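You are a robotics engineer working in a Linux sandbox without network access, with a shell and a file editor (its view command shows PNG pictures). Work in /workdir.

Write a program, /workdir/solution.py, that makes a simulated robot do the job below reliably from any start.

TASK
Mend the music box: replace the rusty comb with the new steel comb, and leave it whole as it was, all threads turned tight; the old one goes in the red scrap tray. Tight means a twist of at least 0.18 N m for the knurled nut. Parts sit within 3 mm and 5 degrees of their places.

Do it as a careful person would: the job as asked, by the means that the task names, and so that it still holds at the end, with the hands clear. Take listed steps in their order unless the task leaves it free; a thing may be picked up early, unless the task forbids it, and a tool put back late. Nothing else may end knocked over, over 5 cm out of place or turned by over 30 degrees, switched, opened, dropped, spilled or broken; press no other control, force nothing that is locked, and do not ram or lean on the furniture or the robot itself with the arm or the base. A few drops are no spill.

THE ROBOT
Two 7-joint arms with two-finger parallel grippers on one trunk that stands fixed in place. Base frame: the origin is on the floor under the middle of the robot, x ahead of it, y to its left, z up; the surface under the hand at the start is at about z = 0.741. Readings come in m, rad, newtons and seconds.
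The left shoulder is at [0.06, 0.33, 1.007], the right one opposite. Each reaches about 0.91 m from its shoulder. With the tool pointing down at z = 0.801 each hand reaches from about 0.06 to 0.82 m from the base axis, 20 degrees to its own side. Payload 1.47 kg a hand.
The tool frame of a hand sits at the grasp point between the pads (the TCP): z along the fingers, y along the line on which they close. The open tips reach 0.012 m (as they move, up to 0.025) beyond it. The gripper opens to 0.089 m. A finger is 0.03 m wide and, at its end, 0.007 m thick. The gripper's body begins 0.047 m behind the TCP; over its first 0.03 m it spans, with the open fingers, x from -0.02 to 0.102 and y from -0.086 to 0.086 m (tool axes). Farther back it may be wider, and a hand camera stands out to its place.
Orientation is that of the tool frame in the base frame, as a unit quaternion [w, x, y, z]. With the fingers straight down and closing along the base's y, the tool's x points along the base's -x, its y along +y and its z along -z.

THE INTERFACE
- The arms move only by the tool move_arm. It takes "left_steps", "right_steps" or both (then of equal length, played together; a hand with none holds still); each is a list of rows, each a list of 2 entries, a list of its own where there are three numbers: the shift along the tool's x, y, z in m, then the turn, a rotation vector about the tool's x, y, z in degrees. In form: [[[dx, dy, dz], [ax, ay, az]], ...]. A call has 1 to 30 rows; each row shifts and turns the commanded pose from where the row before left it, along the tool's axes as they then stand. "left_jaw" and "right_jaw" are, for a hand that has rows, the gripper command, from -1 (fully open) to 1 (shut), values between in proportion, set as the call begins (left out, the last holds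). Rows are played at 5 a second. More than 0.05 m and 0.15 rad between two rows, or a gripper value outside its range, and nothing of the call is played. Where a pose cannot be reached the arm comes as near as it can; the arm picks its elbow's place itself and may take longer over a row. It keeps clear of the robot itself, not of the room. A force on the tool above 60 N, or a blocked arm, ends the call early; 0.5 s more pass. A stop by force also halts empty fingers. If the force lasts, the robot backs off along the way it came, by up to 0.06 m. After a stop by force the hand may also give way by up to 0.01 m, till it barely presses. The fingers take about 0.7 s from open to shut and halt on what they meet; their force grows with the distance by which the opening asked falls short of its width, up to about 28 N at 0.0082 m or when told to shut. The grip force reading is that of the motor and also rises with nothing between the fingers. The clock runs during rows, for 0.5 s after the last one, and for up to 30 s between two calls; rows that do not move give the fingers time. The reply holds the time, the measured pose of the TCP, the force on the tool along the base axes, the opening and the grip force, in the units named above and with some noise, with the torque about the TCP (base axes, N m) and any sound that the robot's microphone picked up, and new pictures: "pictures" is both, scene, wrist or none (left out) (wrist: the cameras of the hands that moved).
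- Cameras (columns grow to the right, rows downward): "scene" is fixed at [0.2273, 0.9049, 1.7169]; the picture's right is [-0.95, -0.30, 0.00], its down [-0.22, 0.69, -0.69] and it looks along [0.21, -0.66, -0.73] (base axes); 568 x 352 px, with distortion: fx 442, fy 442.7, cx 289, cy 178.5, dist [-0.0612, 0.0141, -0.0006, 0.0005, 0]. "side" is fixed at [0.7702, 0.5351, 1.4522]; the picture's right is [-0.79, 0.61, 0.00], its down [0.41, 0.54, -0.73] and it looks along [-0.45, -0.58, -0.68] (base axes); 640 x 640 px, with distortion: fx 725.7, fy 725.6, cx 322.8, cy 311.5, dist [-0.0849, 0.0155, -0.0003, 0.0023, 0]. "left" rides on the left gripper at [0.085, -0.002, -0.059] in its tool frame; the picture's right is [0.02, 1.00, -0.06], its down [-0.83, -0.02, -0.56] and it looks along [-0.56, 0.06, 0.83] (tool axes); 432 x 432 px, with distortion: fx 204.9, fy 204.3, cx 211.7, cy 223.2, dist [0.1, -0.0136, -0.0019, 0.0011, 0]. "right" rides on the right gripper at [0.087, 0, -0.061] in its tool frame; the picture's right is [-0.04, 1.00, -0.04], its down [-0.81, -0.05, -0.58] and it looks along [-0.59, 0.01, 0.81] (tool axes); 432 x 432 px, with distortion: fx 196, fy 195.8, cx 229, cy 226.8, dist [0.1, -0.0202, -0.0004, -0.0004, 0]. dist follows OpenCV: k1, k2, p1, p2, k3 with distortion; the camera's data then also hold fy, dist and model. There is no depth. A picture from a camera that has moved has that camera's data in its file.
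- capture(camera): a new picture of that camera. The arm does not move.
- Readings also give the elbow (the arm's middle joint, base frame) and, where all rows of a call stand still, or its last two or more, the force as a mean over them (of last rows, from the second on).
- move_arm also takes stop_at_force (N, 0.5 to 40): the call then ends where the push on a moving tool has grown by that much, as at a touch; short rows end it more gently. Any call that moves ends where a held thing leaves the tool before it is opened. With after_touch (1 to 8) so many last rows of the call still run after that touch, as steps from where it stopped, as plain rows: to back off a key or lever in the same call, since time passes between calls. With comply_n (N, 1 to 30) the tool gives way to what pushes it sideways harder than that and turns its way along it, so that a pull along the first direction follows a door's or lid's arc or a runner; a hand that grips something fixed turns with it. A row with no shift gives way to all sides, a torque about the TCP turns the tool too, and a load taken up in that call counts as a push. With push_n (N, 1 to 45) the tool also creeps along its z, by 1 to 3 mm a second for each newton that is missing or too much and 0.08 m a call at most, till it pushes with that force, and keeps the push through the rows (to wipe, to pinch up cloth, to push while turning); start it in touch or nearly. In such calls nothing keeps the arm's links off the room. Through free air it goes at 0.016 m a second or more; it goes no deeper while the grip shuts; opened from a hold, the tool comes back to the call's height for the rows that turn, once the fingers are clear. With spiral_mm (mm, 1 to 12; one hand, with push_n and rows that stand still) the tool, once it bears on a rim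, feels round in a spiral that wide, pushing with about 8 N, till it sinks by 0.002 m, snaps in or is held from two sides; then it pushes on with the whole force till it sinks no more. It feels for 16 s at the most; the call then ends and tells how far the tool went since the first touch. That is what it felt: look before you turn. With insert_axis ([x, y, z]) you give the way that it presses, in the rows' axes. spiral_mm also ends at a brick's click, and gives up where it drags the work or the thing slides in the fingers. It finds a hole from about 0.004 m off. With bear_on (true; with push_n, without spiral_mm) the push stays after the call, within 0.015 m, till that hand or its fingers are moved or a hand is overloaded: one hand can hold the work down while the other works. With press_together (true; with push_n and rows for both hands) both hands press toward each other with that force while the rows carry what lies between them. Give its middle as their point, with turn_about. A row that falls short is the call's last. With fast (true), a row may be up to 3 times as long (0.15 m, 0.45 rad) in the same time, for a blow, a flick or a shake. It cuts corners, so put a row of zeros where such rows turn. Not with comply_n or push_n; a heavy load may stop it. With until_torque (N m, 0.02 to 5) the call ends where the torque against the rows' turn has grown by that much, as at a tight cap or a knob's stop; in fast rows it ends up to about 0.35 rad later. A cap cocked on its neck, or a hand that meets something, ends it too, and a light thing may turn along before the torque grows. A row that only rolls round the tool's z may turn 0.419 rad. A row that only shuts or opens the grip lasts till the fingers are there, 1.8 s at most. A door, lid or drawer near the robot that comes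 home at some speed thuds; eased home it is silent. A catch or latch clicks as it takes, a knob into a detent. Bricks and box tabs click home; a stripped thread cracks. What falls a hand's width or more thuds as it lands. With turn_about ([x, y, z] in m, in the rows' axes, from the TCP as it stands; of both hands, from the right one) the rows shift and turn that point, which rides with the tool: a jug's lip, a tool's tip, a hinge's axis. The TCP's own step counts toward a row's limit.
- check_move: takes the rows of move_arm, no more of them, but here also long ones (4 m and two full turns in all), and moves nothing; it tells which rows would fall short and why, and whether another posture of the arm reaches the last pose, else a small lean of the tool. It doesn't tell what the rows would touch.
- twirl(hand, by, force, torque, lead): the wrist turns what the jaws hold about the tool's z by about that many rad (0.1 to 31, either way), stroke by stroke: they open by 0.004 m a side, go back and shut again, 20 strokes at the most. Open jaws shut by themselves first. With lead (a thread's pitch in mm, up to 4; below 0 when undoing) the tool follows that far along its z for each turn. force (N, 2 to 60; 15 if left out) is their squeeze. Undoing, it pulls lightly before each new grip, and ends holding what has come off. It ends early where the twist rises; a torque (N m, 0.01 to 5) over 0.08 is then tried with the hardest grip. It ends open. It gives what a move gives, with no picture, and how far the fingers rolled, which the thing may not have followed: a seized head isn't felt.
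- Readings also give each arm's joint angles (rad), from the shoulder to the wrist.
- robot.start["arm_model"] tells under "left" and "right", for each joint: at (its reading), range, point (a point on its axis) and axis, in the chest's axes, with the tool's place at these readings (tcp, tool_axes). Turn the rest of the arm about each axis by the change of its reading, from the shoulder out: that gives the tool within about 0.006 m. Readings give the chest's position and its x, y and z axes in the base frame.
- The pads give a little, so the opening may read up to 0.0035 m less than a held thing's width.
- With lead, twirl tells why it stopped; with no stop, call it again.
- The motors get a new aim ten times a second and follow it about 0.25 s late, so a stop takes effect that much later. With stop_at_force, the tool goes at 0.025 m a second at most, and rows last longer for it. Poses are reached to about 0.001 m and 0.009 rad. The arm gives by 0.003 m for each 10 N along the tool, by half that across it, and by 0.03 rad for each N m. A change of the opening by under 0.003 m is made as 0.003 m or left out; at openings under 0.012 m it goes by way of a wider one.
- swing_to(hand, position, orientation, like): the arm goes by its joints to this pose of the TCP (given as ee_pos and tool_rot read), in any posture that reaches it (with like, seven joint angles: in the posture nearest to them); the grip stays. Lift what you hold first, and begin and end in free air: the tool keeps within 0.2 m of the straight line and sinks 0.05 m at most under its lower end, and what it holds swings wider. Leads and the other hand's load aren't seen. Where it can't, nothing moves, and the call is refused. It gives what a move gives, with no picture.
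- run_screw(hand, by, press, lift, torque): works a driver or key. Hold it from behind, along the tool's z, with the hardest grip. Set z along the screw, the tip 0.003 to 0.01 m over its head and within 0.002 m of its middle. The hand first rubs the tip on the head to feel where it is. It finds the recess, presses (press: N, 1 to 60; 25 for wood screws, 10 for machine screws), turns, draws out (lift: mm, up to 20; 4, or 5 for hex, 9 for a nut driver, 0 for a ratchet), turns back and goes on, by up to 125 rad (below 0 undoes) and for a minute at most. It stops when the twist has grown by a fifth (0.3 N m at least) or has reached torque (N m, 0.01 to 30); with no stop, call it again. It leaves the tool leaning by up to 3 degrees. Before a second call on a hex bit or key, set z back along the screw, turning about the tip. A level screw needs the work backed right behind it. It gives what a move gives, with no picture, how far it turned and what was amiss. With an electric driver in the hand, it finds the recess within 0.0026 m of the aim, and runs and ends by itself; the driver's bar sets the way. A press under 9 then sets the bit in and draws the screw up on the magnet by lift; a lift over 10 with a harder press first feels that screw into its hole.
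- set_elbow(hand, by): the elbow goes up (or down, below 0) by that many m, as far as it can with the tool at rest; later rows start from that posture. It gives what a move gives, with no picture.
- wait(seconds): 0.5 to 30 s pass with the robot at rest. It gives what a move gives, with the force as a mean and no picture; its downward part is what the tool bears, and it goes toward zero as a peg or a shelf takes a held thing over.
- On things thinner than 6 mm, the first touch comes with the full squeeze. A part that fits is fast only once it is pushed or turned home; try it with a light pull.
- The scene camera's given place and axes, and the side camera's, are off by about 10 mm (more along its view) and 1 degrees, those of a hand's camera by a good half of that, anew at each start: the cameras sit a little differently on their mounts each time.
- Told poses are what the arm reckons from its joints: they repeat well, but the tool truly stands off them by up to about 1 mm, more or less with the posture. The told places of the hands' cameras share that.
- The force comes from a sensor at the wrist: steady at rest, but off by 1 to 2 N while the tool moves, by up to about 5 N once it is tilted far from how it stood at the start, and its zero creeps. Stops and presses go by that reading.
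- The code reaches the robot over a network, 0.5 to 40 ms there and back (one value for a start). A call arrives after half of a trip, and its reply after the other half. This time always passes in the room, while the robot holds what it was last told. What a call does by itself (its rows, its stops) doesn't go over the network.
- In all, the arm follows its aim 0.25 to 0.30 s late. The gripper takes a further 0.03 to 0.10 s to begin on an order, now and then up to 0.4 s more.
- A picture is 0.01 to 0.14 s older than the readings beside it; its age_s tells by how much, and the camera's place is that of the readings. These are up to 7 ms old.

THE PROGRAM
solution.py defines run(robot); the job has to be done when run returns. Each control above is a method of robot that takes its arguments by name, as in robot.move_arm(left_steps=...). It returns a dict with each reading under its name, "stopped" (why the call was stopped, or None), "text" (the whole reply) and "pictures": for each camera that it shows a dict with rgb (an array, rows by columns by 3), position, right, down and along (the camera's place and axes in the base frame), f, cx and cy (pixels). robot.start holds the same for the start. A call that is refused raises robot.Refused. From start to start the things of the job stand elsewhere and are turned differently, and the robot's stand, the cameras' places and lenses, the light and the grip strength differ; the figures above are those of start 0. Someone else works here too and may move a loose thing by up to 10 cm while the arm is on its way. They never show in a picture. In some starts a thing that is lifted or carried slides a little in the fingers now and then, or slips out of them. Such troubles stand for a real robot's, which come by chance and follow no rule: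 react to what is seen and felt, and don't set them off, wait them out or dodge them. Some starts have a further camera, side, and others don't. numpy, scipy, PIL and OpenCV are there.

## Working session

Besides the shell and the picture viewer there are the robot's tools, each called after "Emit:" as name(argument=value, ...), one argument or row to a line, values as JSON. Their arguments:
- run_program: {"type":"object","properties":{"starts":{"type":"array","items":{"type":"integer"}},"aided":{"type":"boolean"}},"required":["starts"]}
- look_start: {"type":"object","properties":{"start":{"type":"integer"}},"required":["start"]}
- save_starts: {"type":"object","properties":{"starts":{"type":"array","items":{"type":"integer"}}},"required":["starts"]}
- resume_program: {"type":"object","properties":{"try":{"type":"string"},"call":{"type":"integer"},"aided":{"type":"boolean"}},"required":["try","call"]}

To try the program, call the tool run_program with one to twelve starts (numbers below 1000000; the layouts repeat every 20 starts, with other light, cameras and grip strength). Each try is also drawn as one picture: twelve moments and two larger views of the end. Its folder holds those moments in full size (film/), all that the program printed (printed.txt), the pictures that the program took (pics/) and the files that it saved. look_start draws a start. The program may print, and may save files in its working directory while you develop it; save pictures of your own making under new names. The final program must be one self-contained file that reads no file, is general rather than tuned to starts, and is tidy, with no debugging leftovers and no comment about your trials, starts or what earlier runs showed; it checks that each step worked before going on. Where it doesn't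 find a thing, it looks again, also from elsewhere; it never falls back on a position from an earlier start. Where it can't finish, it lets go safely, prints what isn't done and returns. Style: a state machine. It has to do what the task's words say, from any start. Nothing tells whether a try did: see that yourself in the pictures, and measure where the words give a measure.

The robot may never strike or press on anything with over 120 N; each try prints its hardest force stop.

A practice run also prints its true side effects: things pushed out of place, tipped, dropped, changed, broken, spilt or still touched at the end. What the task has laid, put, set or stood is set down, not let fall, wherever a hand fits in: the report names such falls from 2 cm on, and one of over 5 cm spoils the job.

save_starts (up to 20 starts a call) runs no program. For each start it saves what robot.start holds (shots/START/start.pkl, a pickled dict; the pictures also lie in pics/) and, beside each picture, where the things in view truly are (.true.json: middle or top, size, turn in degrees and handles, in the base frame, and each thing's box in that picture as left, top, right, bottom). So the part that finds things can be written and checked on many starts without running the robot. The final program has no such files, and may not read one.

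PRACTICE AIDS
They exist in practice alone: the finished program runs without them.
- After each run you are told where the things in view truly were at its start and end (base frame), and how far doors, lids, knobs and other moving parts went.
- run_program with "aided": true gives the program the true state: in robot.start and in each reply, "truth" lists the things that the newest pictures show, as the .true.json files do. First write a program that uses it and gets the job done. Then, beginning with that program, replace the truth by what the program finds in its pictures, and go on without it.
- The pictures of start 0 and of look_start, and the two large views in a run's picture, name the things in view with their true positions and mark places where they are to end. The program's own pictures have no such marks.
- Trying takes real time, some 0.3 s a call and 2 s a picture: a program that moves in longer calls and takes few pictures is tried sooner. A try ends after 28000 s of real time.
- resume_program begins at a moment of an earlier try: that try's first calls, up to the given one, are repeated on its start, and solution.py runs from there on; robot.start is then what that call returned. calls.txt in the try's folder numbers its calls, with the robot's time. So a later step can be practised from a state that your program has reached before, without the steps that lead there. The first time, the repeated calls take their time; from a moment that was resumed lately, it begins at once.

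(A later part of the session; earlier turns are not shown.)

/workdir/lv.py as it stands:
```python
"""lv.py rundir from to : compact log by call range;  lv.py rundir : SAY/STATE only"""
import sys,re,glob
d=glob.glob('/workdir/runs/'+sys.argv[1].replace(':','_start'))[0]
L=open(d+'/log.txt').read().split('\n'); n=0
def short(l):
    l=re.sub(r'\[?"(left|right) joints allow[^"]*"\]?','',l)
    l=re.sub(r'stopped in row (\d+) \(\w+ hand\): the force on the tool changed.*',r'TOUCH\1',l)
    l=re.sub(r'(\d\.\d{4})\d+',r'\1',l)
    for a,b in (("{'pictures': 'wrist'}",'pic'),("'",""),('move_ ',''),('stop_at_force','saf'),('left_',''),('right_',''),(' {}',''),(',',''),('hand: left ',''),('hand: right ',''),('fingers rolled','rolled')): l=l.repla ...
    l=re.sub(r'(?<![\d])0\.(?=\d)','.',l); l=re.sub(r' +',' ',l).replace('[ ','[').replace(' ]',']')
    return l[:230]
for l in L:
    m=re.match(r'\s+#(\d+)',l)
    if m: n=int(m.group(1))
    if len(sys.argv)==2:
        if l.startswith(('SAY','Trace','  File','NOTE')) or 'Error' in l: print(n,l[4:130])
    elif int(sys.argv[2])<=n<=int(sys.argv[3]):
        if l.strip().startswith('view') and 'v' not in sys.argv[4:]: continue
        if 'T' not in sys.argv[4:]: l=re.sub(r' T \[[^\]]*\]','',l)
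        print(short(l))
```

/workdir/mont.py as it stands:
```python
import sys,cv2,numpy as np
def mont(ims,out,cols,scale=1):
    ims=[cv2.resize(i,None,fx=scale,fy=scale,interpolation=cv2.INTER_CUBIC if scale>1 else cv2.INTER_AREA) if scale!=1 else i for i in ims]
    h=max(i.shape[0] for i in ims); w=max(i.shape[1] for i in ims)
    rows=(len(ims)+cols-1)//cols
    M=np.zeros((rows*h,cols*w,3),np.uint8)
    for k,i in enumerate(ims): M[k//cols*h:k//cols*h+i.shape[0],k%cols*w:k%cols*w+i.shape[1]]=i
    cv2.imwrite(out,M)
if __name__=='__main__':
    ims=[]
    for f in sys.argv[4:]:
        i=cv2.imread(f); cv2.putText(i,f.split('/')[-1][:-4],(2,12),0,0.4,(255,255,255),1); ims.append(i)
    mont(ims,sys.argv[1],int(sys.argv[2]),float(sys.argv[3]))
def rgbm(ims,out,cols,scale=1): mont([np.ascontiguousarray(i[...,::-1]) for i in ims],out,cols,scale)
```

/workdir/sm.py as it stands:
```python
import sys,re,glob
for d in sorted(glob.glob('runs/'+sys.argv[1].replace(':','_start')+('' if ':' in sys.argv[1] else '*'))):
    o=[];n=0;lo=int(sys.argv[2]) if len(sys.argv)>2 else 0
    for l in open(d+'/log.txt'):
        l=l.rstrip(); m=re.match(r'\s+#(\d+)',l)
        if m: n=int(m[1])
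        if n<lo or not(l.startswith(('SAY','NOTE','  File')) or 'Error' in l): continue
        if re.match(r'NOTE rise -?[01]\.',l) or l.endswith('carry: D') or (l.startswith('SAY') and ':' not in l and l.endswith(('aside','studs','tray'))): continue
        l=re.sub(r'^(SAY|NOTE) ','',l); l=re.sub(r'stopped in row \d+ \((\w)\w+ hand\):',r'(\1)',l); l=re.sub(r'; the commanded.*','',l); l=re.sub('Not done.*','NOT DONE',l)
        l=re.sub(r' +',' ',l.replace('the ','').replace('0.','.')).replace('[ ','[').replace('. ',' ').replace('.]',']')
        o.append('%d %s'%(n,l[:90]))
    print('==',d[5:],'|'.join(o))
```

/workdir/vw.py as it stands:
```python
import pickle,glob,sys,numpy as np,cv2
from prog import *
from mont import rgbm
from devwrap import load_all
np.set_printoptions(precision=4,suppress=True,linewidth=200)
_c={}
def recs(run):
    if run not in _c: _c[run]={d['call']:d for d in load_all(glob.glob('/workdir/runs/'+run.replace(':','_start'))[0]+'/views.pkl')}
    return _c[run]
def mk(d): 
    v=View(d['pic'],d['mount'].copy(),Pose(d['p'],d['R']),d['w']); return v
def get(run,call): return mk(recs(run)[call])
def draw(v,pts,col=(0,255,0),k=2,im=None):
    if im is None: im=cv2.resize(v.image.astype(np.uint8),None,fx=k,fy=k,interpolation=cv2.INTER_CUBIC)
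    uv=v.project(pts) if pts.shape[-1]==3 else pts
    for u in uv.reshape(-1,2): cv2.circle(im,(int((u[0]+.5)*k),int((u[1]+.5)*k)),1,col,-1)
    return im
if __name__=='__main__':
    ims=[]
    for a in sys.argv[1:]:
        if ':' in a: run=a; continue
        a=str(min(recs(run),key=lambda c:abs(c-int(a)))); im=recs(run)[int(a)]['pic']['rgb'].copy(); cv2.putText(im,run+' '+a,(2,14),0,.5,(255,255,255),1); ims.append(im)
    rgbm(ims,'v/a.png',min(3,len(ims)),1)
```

Emit:
run_program(
  starts=[120,121,122,123,124,126,127,128,130,133,135,137],
  aided=true,
)

```text
start 120: the program ran to its end; ended at 367 s after 92 calls; force stops 0; side effects: none; picture: runs/026_start120/film.png
truly, at the start (base frame, m): cylinder music box middle [0.435, 0.052, 0.787], turned -74.0 degrees; steel comb middle [0.318, 0.243, 0.747], turned -75.0 degrees; brass clamp bar middle [0.405, 0.044, 0.815], turned -74.0 degrees; knurled nut middle [0.395, 0.078, 0.829], turned 66.0 degrees; knurled nut middle [0.415, 0.009, 0.83], turned -101.0 degrees; rusty comb middle [0.421, 0.048, 0.803], turned -74.0 degrees; red scrap tray top [0.442, -0.266, 0.745], turned -87.0 degrees; red scrap tray middle [0.442, -0.266, 0.751], turned -87.0 degrees; leaflet middle [0.713, -0.015, 0.87], turned -103.0 degrees
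truly, at the end (base frame, m): cylinder music box middle [0.435, 0.052, 0.787], turned -74.0 degrees; steel comb middle [0.318, 0.243, 0.747], turned -75.0 degrees; brass clamp bar middle [0.405, 0.044, 0.815], turned -74.0 degrees; knurled nut middle [0.354, 0.187, 0.752], turned 137.0 degrees; knurled nut middle [0.415, 0.009, 0.83], turned -101.0 degrees; rusty comb middle [0.421, 0.048, 0.803], turned -74.0 degrees; red scrap tray top [0.442, -0.266, 0.745], turned -87.0 degrees; red scrap tray middle [0.442, -0.266, 0.751], turned -87.0 degrees; grooved post middle [0.321, -0.787, 0.783], turned -91.0 degrees
left nut aside, right nut aside, clamp bar aside, rusty comb

start 121: the program ran to its end; ended at 795 s after 264 calls; force stops 0; side effects: none; picture: runs/026_start121/film.png
truly, at the start (base frame, m): cylinder music box middle [0.357, 0.003, 0.785], turned -106.0 degrees; steel comb middle [0.541, 0.128, 0.748], turned 25.0 degrees; brass clamp bar middle [0.328, 0.011, 0.811], turned -106.0 degrees; knurled nut middle [0.338, 0.044, 0.826], turned 168.0 degrees; knurled nut middle [0.319, -0.021, 0.824], turned -106.0 degrees; rusty comb middle [0.344, 0.007, 0.801], turned -106.0 degrees; red scrap tray top [0.436, -0.254, 0.746], turned -98.0 degrees; red scrap tray middle [0.436, -0.254, 0.753], turned -98.0 degrees
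truly, at the end (base frame, m): cylinder music box middle [0.356, 0.003, 0.785], turned -106.0 degrees; steel comb middle [0.541, 0.128, 0.748], turned 25.0 degrees; brass clamp bar middle [0.327, 0.011, 0.811], turned -106.0 degrees; knurled nut middle [0.322, -0.018, 0.84], turned -149.0 degrees; knurled nut middle [0.318, -0.022, 0.824], turned -106.0 degrees; rusty comb middle [0.343, 0.007, 0.801], turned -106.0 degrees; red scrap tray top [0.436, -0.254, 0.746], turned -98.0 degrees; red scrap tray middle [0.436, -0.254, 0.753], turned -98.0 degrees
left nut aside, right nut aside, clamp bar aside, rusty comb

start 122: the program ran to its end; ended at 1123 s after 343 calls; force stops 0; side effects: none; picture: runs/026_start122/film.png
truly, at the start (base frame, m): cylinder music box middle [0.547, -0.004, 0.789], turned -60.0 degrees; steel comb middle [0.526, 0.273, 0.753], turned 34.0 degrees; brass clamp bar middle [0.522, -0.018, 0.813], turned -60.0 degrees; knurled nut middle [0.507, 0.009, 0.825], turned 150.0 degrees; knurled nut middle [0.538, -0.046, 0.825], turned -60.0 degrees; rusty comb middle [0.536, -0.011, 0.803], turned -60.0 degrees; red scrap tray top [0.586, -0.297, 0.751], turned -71.0 degrees; red scrap tray middle [0.586, -0.297, 0.758], turned -71.0 degrees; leaflet middle [0.785, 0.054, 0.89], turned -82.0 degrees
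truly, at the end (base frame, m): cylinder music box middle [0.547, -0.005, 0.789], turned -61.0 degrees; steel comb middle [0.526, 0.273, 0.753], turned 34.0 degrees; brass clamp bar middle [0.496, -0.012, 0.786], turned -60.0 degrees; knurled nut middle [0.445, 0.214, 0.755], turned -136.0 degrees; knurled nut middle [0.776, -0.369, 0.755], turned -119.0 degrees; rusty comb middle [0.536, -0.011, 0.803], turned -60.0 degrees; red scrap tray top [0.586, -0.297, 0.751], turned -71.0 degrees; red scrap tray middle [0.586, -0.297, 0.758], turned -71.0 degrees
clamp bar aside, rusty comb into the tray, steel comb onto t

start 123: the program ran to its end; ended at 2645 s after 924 calls; force stops 0; side effects: tune nut1 on the floor; picture: runs/026_start123/film.png
truly, at the start (base frame, m): cylinder music box middle [0.485, 0.035, 0.791], turned -88.0 degrees; steel comb middle [0.565, 0.326, 0.751], turned -80.0 degrees; brass clamp bar middle [0.452, 0.033, 0.819], turned -88.0 degrees; knurled nut middle [0.451, 0.07, 0.833], turned 161.0 degrees; knurled nut middle [0.454, -0.003, 0.833], turned -88.0 degrees; rusty comb middle [0.47, 0.034, 0.808], turned -88.0 degrees; red scrap tray top [0.418, -0.309, 0.748], turned -83.0 degrees; red scrap tray middle [0.418, -0.309, 0.755], turned -83.0 degrees; leaflet middle [0.73, -0.026, 0.876], turned -93.0 degrees
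truly, at the end (base frame, m): cylinder music box middle [0.483, 0.035, 0.791], turned -88.0 degrees; steel comb middle [0.469, 0.035, 0.808], turned -88.0 degrees; brass clamp bar middle [0.452, 0.035, 0.819], turned 92.0 degrees; knurled nut middle [0.45, 0.071, 0.833], turned -149.0 degrees; knurled nut middle [-0.865, -0.206, 0.018], turned -25.0 degrees; rusty comb middle [0.424, -0.306, 0.755], turned -83.0 degrees; red scrap tray top [0.418, -0.309, 0.748], turned -83.0 degrees; red scrap tray middle [0.418, -0.309, 0.755], turned -83.0 degrees
 right nut isn't in sight|Not done: right nut onto the studs

start 124: the program ran to its end; ended at 693 s after 236 calls; force stops 0; side effects: tune nut0 is still touched; picture: runs/026_start124/film.png
truly, at the start (base frame, m): cylinder music box middle [0.395, 0.055, 0.782], turned -57.0 degrees; steel comb middle [0.409, 0.325, 0.743], turned 84.0 degrees; brass clamp bar middle [0.369, 0.038, 0.808], turned -57.0 degrees; knurled nut middle [0.35, 0.067, 0.822], turned -179.0 degrees; knurled nut middle [0.388, 0.008, 0.821], turned -57.0 degrees; rusty comb middle [0.383, 0.047, 0.798], turned -57.0 degrees; red scrap tray top [0.432, -0.21, 0.741], turned -104.0 degrees; leaflet middle [0.678, 0.174, 0.872], turned -94.0 degrees; red scrap tray middle [0.432, -0.21, 0.747], turned -104.0 degrees
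truly, at the end (base frame, m): cylinder music box middle [0.395, 0.055, 0.782], turned -57.0 degrees; steel comb middle [0.409, 0.325, 0.743], turned 84.0 degrees; brass clamp bar middle [0.369, 0.038, 0.808], turned -57.0 degrees; knurled nut middle [0.489, -0.415, 0.781], turned 7.0 degrees; knurled nut middle [0.388, 0.008, 0.821], turned -57.0 degrees; rusty comb middle [0.383, 0.047, 0.798], turned -57.0 degrees; red scrap tray top [0.432, -0.21, 0.741], turned -104.0 degrees; red scrap tray middle [0.432, -0.21, 0.747], turned -104.0 degrees; grooved post middle [0.485, -0.69, 0.781], turned -138.0 degrees; grooved post middle [0.562, -0.687, 0.781], turned -29.0 degrees; round polish tin middle [0.819, -0.27, 0.751], turned -59.0 degrees; grooved post middle [0.311, -0.726, 0.781], turned -134.0 degrees; grooved post middle [0.524, -0.798, 0.781], turned -87.0 degrees; grooved post middle [0.449, -0.802, 0.781], turned -82.0 degrees; grooved post middle [0.374, -0.805, 0.781], turned -92.0 degrees; empty garden pot middle [0.809, -0.679, 0.776], turned -87.0 degrees
bar aside, rusty comb|give_up: the arm fell short of its aim

start 126: the program ran to its end; ended at 1362 s after 415 calls; force stops 0; side effects: tune bar on the floor; picture: runs/026_start126/film.png
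truly, at the start (base frame, m): cylinder music box middle [0.313, 0.06, 0.772], turned -91.0 degrees; steel comb middle [0.498, 0.06, 0.736], turned -15.0 degrees; brass clamp bar middle [0.284, 0.06, 0.798], turned -91.0 degrees; knurled nut middle [0.284, 0.093, 0.81], turned -91.0 degrees; knurled nut middle [0.283, 0.027, 0.811], turned 157.0 degrees; rusty comb middle [0.3, 0.06, 0.788], turned -91.0 degrees; red scrap tray top [0.401, -0.296, 0.734], turned -102.0 degrees; red scrap tray middle [0.401, -0.296, 0.742], turned -102.0 degrees; leaflet middle [0.719, -0.001, 0.863], turned -103.0 degrees
truly, at the end (base frame, m): cylinder music box middle [0.313, 0.06, 0.772], turned -91.0 degrees; steel comb middle [0.498, 0.06, 0.736], turned -15.0 degrees; brass clamp bar middle [0.327, -0.126, -0.006], turned 60.0 degrees; knurled nut middle [0.385, -0.161, 0.738], turned 75.0 degrees; knurled nut middle [0.354, 0.289, 0.738], turned -129.0 degrees; rusty comb middle [0.299, 0.06, 0.788], turned -91.0 degrees; red scrap tray top [0.401, -0.296, 0.734], turned -102.0 degrees; red scrap tray middle [0.401, -0.296, 0.742], turned -102.0 degrees
clamp bar aside, rusty comb into the tray, steel comb onto t

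start 127: the program ran to its end; ended at 638 s after 207 calls; force stops 0; side effects: tune nut0 on the floor; picture: runs/026_start127/film.png
truly, at the start (base frame, m): cylinder music box middle [0.442, 0.107, 0.785], turned -69.0 degrees; steel comb middle [0.596, 0.231, 0.746], turned -72.0 degrees; brass clamp bar middle [0.413, 0.096, 0.812], turned -69.0 degrees; knurled nut middle [0.4, 0.129, 0.826], turned 131.0 degrees; knurled nut middle [0.425, 0.063, 0.824], turned -69.0 degrees; rusty comb middle [0.428, 0.102, 0.801], turned -69.0 degrees; red scrap tray top [0.55, -0.194, 0.744], turned -97.0 degrees; red scrap tray middle [0.55, -0.194, 0.75], turned -97.0 degrees
truly, at the end (base frame, m): cylinder music box middle [0.442, 0.107, 0.785], turned -69.0 degrees; steel comb middle [0.596, 0.231, 0.746], turned -72.0 degrees; brass clamp bar middle [0.413, 0.096, 0.812], turned -69.0 degrees; knurled nut middle [0.843, 1.202, 0.013], turned 58.0 degrees; knurled nut middle [0.425, 0.063, 0.824], turned -69.0 degrees; rusty comb middle [0.428, 0.102, 0.801], turned -69.0 degrees; red scrap tray top [0.55, -0.194, 0.744], turned -97.0 degrees; red scrap tray middle [0.55, -0.194, 0.75], turned -97.0 degrees
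left nut aside, right nut aside, clamp bar aside, rusty comb

start 128: the program ran to its end; ended at 1233 s after 372 calls; force stops 0; side effects: none; picture: runs/026_start128/film.png
truly, at the start (base frame, m): cylinder music box middle [0.417, 0.135, 0.793], turned -94.0 degrees; steel comb middle [0.592, 0.121, 0.754], turned 56.0 degrees; brass clamp bar middle [0.386, 0.137, 0.821], turned -94.0 degrees; knurled nut middle [0.388, 0.173, 0.834], turned -94.0 degrees; knurled nut middle [0.383, 0.102, 0.835], turned 70.0 degrees; rusty comb middle [0.403, 0.136, 0.81], turned -94.0 degrees; red scrap tray top [0.477, -0.158, 0.751], turned -106.0 degrees; red scrap tray middle [0.477, -0.158, 0.758], turned -106.0 degrees; leaflet middle [0.801, 0.075, 0.876], turned -91.0 degrees
truly, at the end (base frame, m): cylinder music box middle [0.417, 0.135, 0.793], turned -94.0 degrees; steel comb middle [0.592, 0.121, 0.754], turned 56.0 degrees; brass clamp bar middle [0.36, 0.164, 0.79], turned -93.0 degrees; knurled nut middle [0.369, -0.1, 0.756], turned -76.0 degrees; knurled nut middle [0.43, -0.28, 0.756], turned 159.0 degrees; rusty comb middle [0.402, 0.137, 0.81], turned -94.0 degrees; red scrap tray top [0.477, -0.158, 0.751], turned -106.0 degrees; grooved post middle [0.401, -0.716, 0.792], turned -88.0 degrees; grooved post middle [0.476, -0.714, 0.792], turned -93.0 degrees; red scrap tray middle [0.477, -0.158, 0.758], turned -106.0 degrees
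clamp bar aside, rusty comb into the tray, steel comb onto t

start 130: the program ran to its end; ended at 2790 s after 925 calls; force stops 0; side effects: none; picture: runs/026_start130/film.png
truly, at the start (base frame, m): cylinder music box middle [0.562, -0.005, 0.775], turned -88.0 degrees; steel comb middle [0.606, 0.284, 0.739], turned -92.0 degrees; brass clamp bar middle [0.533, -0.006, 0.801], turned -88.0 degrees; knurled nut middle [0.532, 0.027, 0.813], turned -1.0 degrees; knurled nut middle [0.535, -0.039, 0.813], turned -88.0 degrees; rusty comb middle [0.549, -0.006, 0.79], turned -88.0 degrees; red scrap tray top [0.521, -0.295, 0.737], turned -84.0 degrees; red scrap tray middle [0.521, -0.295, 0.745], turned -84.0 degrees
truly, at the end (base frame, m): cylinder music box middle [0.561, -0.005, 0.775], turned -88.0 degrees; steel comb middle [0.548, -0.005, 0.79], turned -88.0 degrees; brass clamp bar middle [0.532, -0.006, 0.801], turned -88.0 degrees; knurled nut middle [0.531, 0.027, 0.813], turned 22.0 degrees; knurled nut middle [0.533, -0.039, 0.813], turned 121.0 degrees; rusty comb middle [0.526, -0.295, 0.743], turned -84.0 degrees; red scrap tray top [0.521, -0.295, 0.737], turned -84.0 degrees; red scrap tray middle [0.521, -0.295, 0.745], turned -84.0 degrees
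 right nut has to be gripped afresh|The music box is mended.

start 133: the program ran to its end; ended at 755 s after 241 calls; force stops 0; side effects: none; picture: runs/026_start133/film.png
truly, at the start (base frame, m): cylinder music box middle [0.503, 0.115, 0.775], turned -117.0 degrees; steel comb middle [0.632, 0.353, 0.737], turned -45.0 degrees; brass clamp bar middle [0.476, 0.129, 0.8], turned -117.0 degrees; knurled nut middle [0.491, 0.159, 0.814], turned -162.0 degrees; knurled nut middle [0.461, 0.099, 0.813], turned -7.0 degrees; rusty comb middle [0.49, 0.122, 0.79], turned -117.0 degrees; red scrap tray top [0.546, -0.217, 0.735], turned -101.0 degrees; red scrap tray middle [0.546, -0.217, 0.742], turned -101.0 degrees
truly, at the end (base frame, m): cylinder music box middle [0.503, 0.115, 0.775], turned -117.0 degrees; steel comb middle [0.632, 0.353, 0.737], turned -45.0 degrees; brass clamp bar middle [0.476, 0.129, 0.8], turned -117.0 degrees; knurled nut middle [0.461, 0.062, 0.778], turned 121.0 degrees; knurled nut middle [0.461, 0.099, 0.813], turned -7.0 degrees; rusty comb middle [0.49, 0.122, 0.79], turned -117.0 degrees; red scrap tray top [0.546, -0.217, 0.735], turned -101.0 degrees; red scrap tray middle [0.546, -0.217, 0.742], turned -101.0 degrees
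left nut aside, right nut aside, clamp bar aside, rusty comb

start 135: the program ran to its end; ended at 1862 s after 640 calls; force stops 0; side effects: none; picture: runs/026_start135/film.png
truly, at the start (base frame, m): cylinder music box middle [0.464, -0.072, 0.776], turned -114.0 degrees; steel comb middle [0.563, 0.163, 0.74], turned 88.0 degrees; brass clamp bar middle [0.438, -0.06, 0.8], turned -114.0 degrees; knurled nut middle [0.452, -0.031, 0.812], turned -114.0 degrees; knurled nut middle [0.425, -0.089, 0.813], turned 3.0 degrees; rusty comb middle [0.452, -0.066, 0.79], turned -114.0 degrees; red scrap tray top [0.424, -0.332, 0.738], turned -91.0 degrees; red scrap tray middle [0.424, -0.332, 0.745], turned -91.0 degrees; leaflet middle [0.758, -0.108, 0.877], turned -105.0 degrees
truly, at the end (base frame, m): cylinder music box middle [0.464, -0.071, 0.776], turned -114.0 degrees; steel comb middle [0.453, -0.065, 0.79], turned -114.0 degrees; brass clamp bar middle [0.404, -0.083, 0.773], turned -111.0 degrees; knurled nut middle [0.445, 0.184, 0.742], turned -136.0 degrees; knurled nut middle [0.311, -0.265, 0.742], turned 24.0 degrees; rusty comb middle [0.431, -0.332, 0.744], turned -91.0 degrees; red scrap tray top [0.425, -0.332, 0.738], turned -91.0 degrees; red scrap tray middle [0.425, -0.332, 0.745], turned -91.0 degrees
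clamp bar onto the studs, left nut onto the studs, right nut

start 137: the program ran to its end; ended at 782 s after 245 calls; force stops 0; side effects: tune nut0 on the floor; picture: runs/026_start137/film.png
truly, at the start (base frame, m): cylinder music box middle [0.549, -0.006, 0.788], turned -103.0 degrees; steel comb middle [0.418, 0.234, 0.748], turned 173.0 degrees; brass clamp bar middle [0.518, 0.001, 0.815], turned -103.0 degrees; knurled nut middle [0.526, 0.036, 0.828], turned -103.0 degrees; knurled nut middle [0.51, -0.034, 0.828], turned -103.0 degrees; rusty comb middle [0.535, -0.002, 0.804], turned -103.0 degrees; red scrap tray top [0.567, -0.266, 0.746], turned -74.0 degrees; red scrap tray middle [0.567, -0.266, 0.752], turned -74.0 degrees
truly, at the end (base frame, m): cylinder music box middle [0.549, -0.006, 0.788], turned -103.0 degrees; steel comb middle [0.418, 0.234, 0.748], turned 173.0 degrees; brass clamp bar middle [0.518, 0.001, 0.815], turned -103.0 degrees; knurled nut middle [0.301, -0.223, 0.015], turned -48.0 degrees; knurled nut middle [0.51, -0.034, 0.828], turned -103.0 degrees; rusty comb middle [0.535, -0.002, 0.804], turned -103.0 degrees; red scrap tray top [0.567, -0.266, 0.746], turned -74.0 degrees; red scrap tray middle [0.567, -0.266, 0.752], turned -74.0 degrees
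left nut aside, right nut aside, clamp bar aside, rusty comb
```

```bash
cd /workdir && python3 sm.py 026 | sed -E 's/\|[0-9]+ hunt1 [^|]*//g; s/has to be gripped afresh/regrip/g' | cut -c1-1700
```

```text
== 026_start120 28 rise 2.7|66 drop left nut [13 102]|82 hunt6 [-9 152 10] t0 c.06 e.12 off 3 t4|88 hunt12 [-9 151 10] t0 c.11 e.14 off 1 t4|88 push|88 left nut can't be reached|88 NOT DONE
== 026_start121 27 rise 19.7|62 drop left nut [4 -3]|78 hunt6 [3 -30 98] t0 c-.02 e.16 off 1 t0|84 hunt12 [4 -30 98] t0 c-.02 e.14 off 1 t0|90 hunt12 [4 -30 99] t0 c-.02 e.14 off 0 t0|129 search_table: left nut isn't in sight|149 hunt6 [3 -30 98] t0 c-.02 e.15 off 1 t0|160 hunt12 [4 -30 98] t0 c-.02 e.14 off 1 t0|166 hunt12 [3 -30 98] t0 c-.03 e.14 off 1 t0|192 search_table: left nut isn't in sight|212 hunt6 [4 -30 99] t0 c-.04 e.15 off 0 t0|223 hunt12 [4 -30 98] t0 c-.02 e.14 off 1 t0|234 hunt12 [4 -30 98] t0 c-.02 e.14 off 1 t0|261 search_table: left nut isn't in sight|261 NOT DONE
== 026_start122 76 drop left nut [-38 -68]|92 hunt6 [-74 -98 7] t180 c.40 e.19 off 107 t2|115 hunt12 [-75 -97 7] t180 c.31 e.20 off 108 t2|120 hand_over|196 drop right nut [-2 -17]|212 hunt6 [-217 -69 10] t90 c.40 e.07 off 13 t49|222 hunt12 [-230 -69 9] t49 c.19 e.14 off 1 t49|230 set_aside: something lies where right nut was to go|265 drop clamp bar [-2 19]|339 music box can't be made out|339 NOT DONE
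== 026_start123 57 rise 3.2|98 drop left nut [-15 35]|114 hunt6 [-196 50 12] t90 c.38 e.08 off 209 t2|120 hunt12 [-203 54 8] t180 c.41 e.15 off 218 t2|148 hand_over|225 drop right nut [-15 -23]|241 hunt6 [-101 -15 7] t0 c.80 e.19 off 2 t0|247 hunt12 [-101 -15 8] t0 c.71 e.20 off 1 t0|268 drop clamp bar [-17 34]|284 hunt6 [-88 38 3] t0 c1.08 e.50 off 2 t0|290 hunt12 [-88 37 3] t0 c1.03 e.49 off 2 t0|333 drop rusty comb [-39 -11]|354 hunt6 [-105 -13 11] t167 c.93 e.40 off 2 t166|360 hunt12 [-104 -12 12] t166 c.86 e.36 off 1 t166|366 hand_over|434 drop steel comb [29 9]|450 hunt6 [32 105 63] t52 c.79 e.37 off 2 t52|456 hunt12 [32 104 64] t52 c.46 e.38 off 1 t52|456 push|459 push: steel comb had to be slid clear|475 hunt6 [-5 175 13] t16 c.47 e.33 off 2 t16|481 hunt12 [-5 174 13] t15 c.69 e.42 off 1 t16|495 set_aside: steel comb regrip|569 drop clamp bar [-36 4]|585 hunt6 [-104 32 5] t177 c.95 e.45 off 1 t0|591 hunt12 [-104 32 5] t177 c.88 e.46 off 0 t0|644 drop left nut [-17 28]|660 hunt6 [-94 29 7] t0 c.77 e.20 off 3 t0|667 hunt12 [-94 29 8] t0 c.74 e.20 off 2 t0|717 locate: right nut isn't where it was|748 drop right nut [-5 -48]|764 hunt6 [-121 -27 9] t68 c.02 e.04 off 158 t0|770 hunt12 [-238 14 115] t0 c.00 e.01 off 240 t0|776 hunt12 [1 -46 71] t90 c-.19 e.08 off 84 t0|803 search_table: right nut isn't in sight|823 hunt6 [-121 -31 9] t68 c.04 e.04 off 160 t0|829 hunt12 [-186 58 164] t90 c-.01 e.01 off 202 t0|835 hunt12 [1 -46 71] t90 c-.19 e.08 off 84 t0|862 search_table: right nut isn't in sight|882 hunt6 [-121 -27 9] t69 c.01 e.04 off 158 t0|888 hunt12 [-199 0 186] t90 c-.00 e.01 off 225 t0|894 hunt12 [1 -46 71] t90 c-.19 e.09 off 84 t0|921 search_table: right nut isn'
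== 026_start124 27 rise 3.2|69 drop left nut [-9 34]|85 hunt6 [-123 17 11] t147 c.81 e.13 off 11 t53|91 hunt12 [-127 19 8] t180 c.35 e.07 off 7 t53|97 hunt12 [34 49 48] t90 c-.09 e.09 off 99 t0|136 search_table: left nut isn't in sight|156 hunt6 [-123 18 10] t149 c.85 e.14 off 11 t53|162 hunt12 [-126 20 11] t121 c.33 e.10 off 7 t53|168 hunt12 [2 45 66] t96 c-.01 e.09 off 82 t0|176 hunt6 [-132 21 11] t57 c.05 e.20 off 1 t53|186 set_aside: left nut found no level place|193 set_aside: left nut found no level place|199 set_aside: left nut found no level place|205 set_aside: left nut found no level place|211 set_aside: left nut found no level place|217 set_aside: left nut found no level place|221 carry: arm fell short of its aim|227 set_aside: left nut found no level place|230 carry: (l) arm was blocked (forearm on something outside)|230 NOT DONE|232 give_up: arm fell short of its aim|232 NOT DONE|234 give_up: arm fell short of its aim|234 NOT DONE|236 give_up: arm fell short of its aim
== 026_start126 28 rise 6.8|77 drop left nut [-39 56]|93 hunt6 [-95 21 7] t180 c.45 e.24 off 118 t1|99 hunt12 [-94 21 7] t180 c.28 e.24 off 118 t1|128 hand_over|197 drop right nut [-25 -16]|213 hunt6 [-26 -20 42] t0 c.32 e.15 off 1 t0|219 hunt12 [-26 -20 42] t0 c.15 e.14 off 1 t0|254 drop clamp bar [-35 75]|270 hunt6 [-1 1 59] t169 c.00 e.32 off 818 t180|276 hunt12 [0 1 58] t172 c.00 e.31 off 818 t180|282 hunt12 [1 1 58] t175 c.00 e.32 off 818 t180|305 search_table: clamp bar isn't in sight|325 hunt6 [-1 0 59] t169 c.00 e.31 off 818 t180|331 hunt12 [0 1 58] t171 c.00 e.30 off 818 t180|337 hunt12 [-21 25 40] t100 c-.13 e.30 off 808 t180|360 search_table: clamp bar isn't in sight|380 hunt6 [-1 1 58] t168 c.00 e.31 off 818 t180|386 hunt12 [0 0 59] t171 c.00 e.30 off 818 t180|392 hunt12 [-21 17 40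] t80 c-.13 e.31 off 806 t180|412 search_table: clamp bar isn't in sight|412 NOT DONE
== 026_start127 53 drop left nut [-8 36]|69 hunt6 [-291 230 86] t90 c.02 e.01 off 394 t0|75 hunt12 [34 39 48] t90 c-.11 e.05 off 89 t0|108 search_table: left nut isn't in sight|128 hunt6 [-196 143 127] t180 c.01 e.01 off 268 t0|134 hunt12 [1 40 71] t90 c.00 e.07 off 76 t0|153 search_table: left nut isn't in sight|172 hunt6 [0 30 79] t90 c-.00 e.05 off 65 t0|178 hunt12 [34 40 47] t90 c-.14 e.07 off 90 t0|184 hunt12 [34 -24 45] t90 c-.17 e.07 off 53 t0|204 search_table: left nut isn't in sight|204 NOT DONE
== 026_start128 84 drop left nut [1 -65]|100 hunt6 [36 -101 47] t180 c.50 e.17 off 0 t180|106 hunt12 [36 -101 47] t180 c.26 e.15 off 0 t180|134 hand_over|218 drop right nut [-12 -2]|234 hunt6 [-88 16 8] t180 c.67 e.24 off 2 t180|240 hunt12 [-87 16 9] t180 c.49 e.24 off 0 t180|246 hand_over|295 drop clamp bar [-27 24]|369 music box can't be made out|369 NOT DONE
== 026_start130 28 rise -5.1|69 drop left nut [-32 43]|85 hunt6 [-60 41 7] t180 c.60 e.22 off 1 t180|91 hunt12 [-59 41 7] t180 c.33 e.21 off 1 t180|119 grasp: left nut isn't between fingers|135 hunt6 [-87 109 7] t180 c.63 e.24 off 1 t180|141 hunt12 [-87 109 7] t180 c.42 e.23 off 1 t180|147 hand_over|215 drop right nut [-6 -12]|231 hunt6 [-7 -11 79] t0 c.08 e.15 off 1 t0|237 hunt12 [-7 -11 78] t0 c.04 e.14 off 1 t0|272 drop clamp bar [-17 -132]|288 hunt6 [-17 -149 3] t0 c.80 e.33 off 2 t180|298 hunt12 [-16 -148 3] t0 c.81 e.39 off 2 t180|346 drop rusty comb [29 -74]|367 hunt6 [22 -85 58] t90 c.32 e.33 off 85 t0|373 hunt12 [22 -85 58] t90 c.18 e.33 off 85 t0|373 push|377 push: rusty comb had to be slid clear|393 hunt6 [6 -85 59] t116 c.43 e.26 off 85 t0|399 hunt12 [6 -85 58] t116 c.27 e.27 off 85 t0|405 hand_over|472 drop steel comb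 [-16 61]|488 hunt6 [-130 66 5] t180 c1.19 e.46 off 309 t0|494 hunt12 [-130 67 5] t180 c1.25 e.43 off 309 t0|499 hand_over|524 set_aside: steel comb regrip|604 drop clamp bar [-31 -54]|625 hunt6 [-133 -55 3] t180 c.99 e.52 off 1 t180|631 hunt12 [-133 -55 3] t0 c.95 e.51 off 2 t180|691 drop left nut [-2 14]|712 hunt6 [-83 19 6] t0 c.66 e.18 off 2 t0|719 hunt12 [-83 19 7] t0 c.56 e.19 off 1 t0|774 drop right nut [-3 22]|790 hunt6 [-1 11 82] t90 c.31 e.13 off 2 t90|796 hunt12 [-1 12 84] t90 c.14 e.11 off 1 t90|802 hunt12 [-1 11 83] t90 c.14 e.11 off 2 t90|830 search_table: right nut isn't in sight|850 hunt6 [-1 12 83] t90 c.29 e.13 off 2 t90|856 hunt12 [-1 11 83] t90 c.13 e.12 off 1 t90|867 set_aside: right nut regrip|925 The music box is mended.
== 026_start133 28 rise 2.0|53 drop left nut [3 -84]|69 hunt6 [16 -67 46] t55 c.60 e.17 off 1 t49|75 hunt12 [16 -67 46] t53 c.29 e.14 off 1 t49|81 hunt12 [16 -67 46] t55 c.29 e.14 off 1 t49|120 search_table: left nut isn't in sight|140 hunt6 [17 -67 45] t56 c.63 e.18 off 2 t49|146 hunt12 [17 -67 46] t55 c.29 e.15 off 1 t49|152 hunt12 [17 -67 45] t54 c.29 e.15 off 1 t49|179 search_table: left nut isn't in sight|199 hunt6 [16 -67 46] t53 c.61 e.17 off 1 t49|205 hunt12 [17 -67 47] t53 c.30 e.15 off 1 t49|211 hunt12 [16 -67 46] t54 c.28 e.14 off 1 t49|238 search_table: left nut isn't in sight|238 NOT DONE
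== 026_start135 91 drop left nut [ 32]|164 drop right nut [-39 48]|180 hunt6 [-58 92 6] t180 c.56 e.20 off 108 t2|187 hunt12 [-57 91 7] t180 c.38 e.22 off 108 t2|214 hand_over|262 drop clamp bar [35 144]|278 hunt6 [-1 1 57] t173 c.00 e.35 off 189 t178|284 hunt12 [-1 1 57] t175 c.00 e.34 off 189 t178|290 hunt12 [37 180 5] t180 c.59 e.29 off 2 t178|333 drop rusty comb [-12 -11]|354 hunt6 [-126 -1 4] t180 c.99 e.40 off 2 t180|360 hunt12 [-125 -2 4] t180 c.72 e.36 off 1 t180|365 hand_over|434 drop steel comb [-15 5]|450 hunt6 [-104 3 5] t180 c1.23 e.39 off 2 t180|457 hunt12 [-104 3 5] t180 c1.27 e.40 off 1 t180|462 hand_over|487 set_aside: steel comb regrip|563 drop clamp bar [-59 -38]|636 music box can't be made out|636 NOT DONE
== 026_start137 28 rise 5.7|60 drop left nut [-17 31]|76 hunt6 [1 47 73] t134 c-.04 e.11 off 84 t0|82 hunt12 [35 18 49] t90 c-.08 e.06 off 74 t0|122 search_table: left nut isn't in sight|142 hunt6 [2 20 70] t96 c.01 e.09 off 59 t0|148 hunt12 [37 20 50] t106 c-.09 e.08 off 76 t0|154 hunt12 [1 46 74] t129 c-.01 e.10 off 83 t0|182 search_table: left nut isn't in sight|202 hunt6 [1 47 72] t133 c-.03 e.11 off 84 t0|208 hunt12 [36 18 52] t105 c-.10 e.09 off 73 t0|214 hunt12 [2 45 68] t97 c-.01 e.10 off 82 t0|242 search_table: left nut isn't in sight|242 NOT DONE
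```

```bash
cd /workdir && grep -m3 -E "calib " runs/026_start121/log.txt | cut -c1-200; grep -h -m1 -E "calib " runs/026_*/log.txt | cut -c1-200; python3 lv.py 026:121 5 30 | cut -c1-170; python3 vw.py 026:121 $(grep -E "^ +view" runs/026_start121/log.txt | awk '{print $2}' | sed -n 4,9p)
```

```text
      calib [0.3278 0.0114 0.7214] -16.59 s 1.0156 e 0.84 h 0.91 [-0.0024 -0.0082 -0.0084  0.0036 -0.0076  0.0061  0.0038]
      calib [0.3278 0.0116 0.741 ] -16.57 s 1.0156 e 0.84 h 0.00 [-0.0028  0.002  -0.0252  0.0036 -0.0076  0.0061  0.0038]
      calib [0.327  0.0115 0.741 ] -16.31 s 1.0156 e 0.84 h 0.00 [-0.0028  0.002  -0.0252  0.0036 -0.0076  0.0061  0.0038]
      calib [0.4044 0.0441 0.7375] 16.18 s 1.0688 e 0.82 h 0.92 [-0.0028 -0.0017  0.0005  0.0014  0.0186 -0.0044  0.0034]
      calib [0.3278 0.0114 0.7214] -16.59 s 1.0156 e 0.84 h 0.91 [-0.0024 -0.0082 -0.0084  0.0036 -0.0076  0.0061  0.0038]
      calib [ 0.5218 -0.0185  0.7459] 29.48 s 0.9436 e 0.80 h 0.92 [-0.0008 -0.0026  0.0007  0.0092  0.0081 -0.0025  0.0052]
      calib [0.46   0.0295 0.746 ] 2.05 s 1.0659 e -0.08 h 0.18 [-0.0005 -0.0021 -0.002  -0.0015 -0.0008  0.0025  0.0049]
      calib [0.369  0.0381 0.7333] 33.32 s 1.0443 e 0.80 h 0.92 [ 0.0035 -0.0017  0.0031  0.0134  0.0036 -0.001   0.0042]
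      calib [0.2836 0.0604 0.7237] -0.78 s 0.9749 e 0.84 h 0.92 [ 0.0025  0.0003 -0.0039 -0.0001 -0.0034 -0.0089  0.0047]
      calib [0.4129 0.0956 0.739 ] 20.81 s 1.0307 e 0.82 h 0.92 [-0.0066  0.004   0.002  -0.0072 -0.0005 -0.0055  0.0055]
      calib [0.3856 0.1375 0.7462] -4.08 s 1.0627 e 0.79 h 0.89 [ 0.0023 -0.0045 -0.0006 -0.0077 -0.0017 -0.0109  0.0065]
      calib [ 0.5327 -0.0066  0.7387] 2.51 s 0.9691 e 0.83 h 0.92 [-0.0021  0.0003 -0.0019 -0.0078 -0.0094  0.0035  0.0037]
      calib [0.476  0.1288 0.7295] -27.05 s 0.9993 e 0.74 h 0.92 [-0.0016  0.0021 -0.0012 -0.0055  0.0074  0.0022  0.0043]
      calib [ 0.4388 -0.0588  0.7341] -24.42 s 0.9491 e 0.76 h 0.92 [-0.0041  0.0003  0.0009  0.0082 -0.0016  0.0086  0.0041]
      calib [0.5179 0.001  0.7365] -12.73 s 1.0535 e 0.85 h 0.92 [-0.0029 -0.0021 -0.0034  0.0057 -0.002   0.0052  0.0064]
 #5 7.2 r n7 p [.3796 -.2003 1.1497] F [-.3 -.1 .1] w .0888 j [1. -.5 -.4 -2.6] 
 #6 12.0 r n21 p [.2996 -.4197 1.0408] F [-.1 .0 .3] w .0888 j [.5 -1. -.5 -2.1] 
 #7 13.4 set_e r n0 {by: .3} p [.2998 -.419 1.0408] F [.0 .2 .0] w .0888 j [-.1 -.8 -.1 -2.5] [right hand out of reach approached as far as the arm can: row 1]
 #8 17.6 l n18 {jaw: -1.0} p [.3629 .0059 1.0009] F [-.1 .4 -.1] w .0888 j [.9 -.1 -.1 -2.2] 
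 #9 18.3 l n1 pic p [.3631 .0061 1.0009] F [-.02 .2 -.15] w .0888 j [.9 -.1 -.1 -2.2] 
 #10 20.2 l n5 {jaw: -1.0} p [.3549 .0182 .9313] F [-.1 .0 -.1] w .0888 j [.9 -.1 -.1 -2.3] 
 #11 21.0 l n1 pic p [.3548 .0184 .9313] F [.02 .03 -.09] w .0888 j [.9 -.1 -.1 -2.3] 
 #12 24.4 l n14 {jaw: -1.0} p [.3358 .018 .9418] F [.2 -.1 -.2] w .0888 j [.8 -.1 0. -1.] 
 #13 25.2 l n1 pic p [.3358 .0179 .9417] F [.06 -.01 -.22] w .0888 j [.8 -.1 0. -1.] 
 #14 26.8 l n5 {jaw: -1.0} p [.3407 .0375 .8859] F [.0 .0 .1] w .0888 j [.8 -.1 -0. -1.1] 
 #15 27.5 l n1 pic p [.3407 .0373 .8862] F [.02 .02 -.01] w .0888 j [.8 -.1 -0. -1.1] 
 #16 30.5 l n12 {jaw: -1.0} p [.3154 .0399 .9011] F [.0 .0 -.4] w .0888 j [.8 -.2 0. 0.] 
 #17 31.3 l n1 pic p [.3154 .0398 .9011] F [.05 .03 -.27] w .0888 j [.8 -.2 0. 0.] 
 #18 34.3 l n12 {jaw: -1.0} p [.3165 .0142 .9411] F [.0 .1 -.2] w .0888 j [.7 -.2 .1 1.1] 
 #19 35.1 l n1 pic p [.3164 .0143 .941] F [-.02 .09 -.21] w .0888 j [.7 -.2 .1 1.1] 
 #20 38.1 l n12 {jaw: -1.0} p [.3316 .009 .9216] F [.0 -.2 -.1] w .0888 j [.6 -.1 .2 2.1] 
 #21 38.8 l n1 pic p [.3317 .009 .9216] F [-.13 -.04 -.02] w .0888 j [.6 -.1 .2 2.1] 
 calib [.3278 .0114 .7214] -16.59 s 1.0156 e .84 h .91 [-.0024 -.0082 -.0084 .0036 -.0076 .0061 .0038]
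 #22 46.3 l n30 {jaw: .7303} p [.3283 .0104 .8698] F [.1 -.2 .1] w .012 j [.7 -0. .2 -.8] 
 #23 47.5 l n3 p [.3286 .0111 .8672] F [-.2 -.1 -.1] w .012 j [.7 -0. .2 -1.] 
 #24 48.2 l n1 pic p [.3286 .0111 .8672] F [-.16 -.06 .0] w .012 j [.7 -0. .2 -1.] 
 fit [24] n170 h0 [.3275 .0118 .7214] yaw -16.6 tilt .0 d [-.3 .3 0.] e .77 h .00
 #25 50.6 l n9 {saf: 4} p [.3278 .0113 .8409] F [-.3 .0 .7] w .0116 j [.7 0. .2 -1.] TOUCH9
 #26 51.5 l n2 p [.3278 .0113 .8409] F [-.29 .03 .45] w .0116 j [.7 0. .2 -1.] 
 #27 52.9 l n4 p [.3274 .0113 .8717] F [-.1 .0 -.3] w .012 j [.7 -0. .2 -1.] 
NOTE rise 19.7
 #28 53.7 l n1 pic p [.3275 .0111 .8714] F [-.06 .02 -.3] w .012 j [.7 -0. .2 -1.] 
STATE begin_step call 28 t 53.7 [([.338 .044 .826] 168.0 0) ([.319 -.021 .824] -106.0 0)] grip None
SAY left nut aside
STATE prepare call 28 t 53.7 [([.338 .044 .826] 168.0 0) ([.319 -.021 .824] -106.0 0)] grip None
 #29 57.5 l n14 {jaw: -1.0} p [.3479 .0126 .9316] F [.0 -.2 -.2] w .0888 j [.7 -.1 .1 -2.3] 
 #30 58.2 l n1 pic p [.3479 .0126 .9315] F [-.08 -.08 -.13] w .0888 j [.7 -.1 .1 -2.3] 
```

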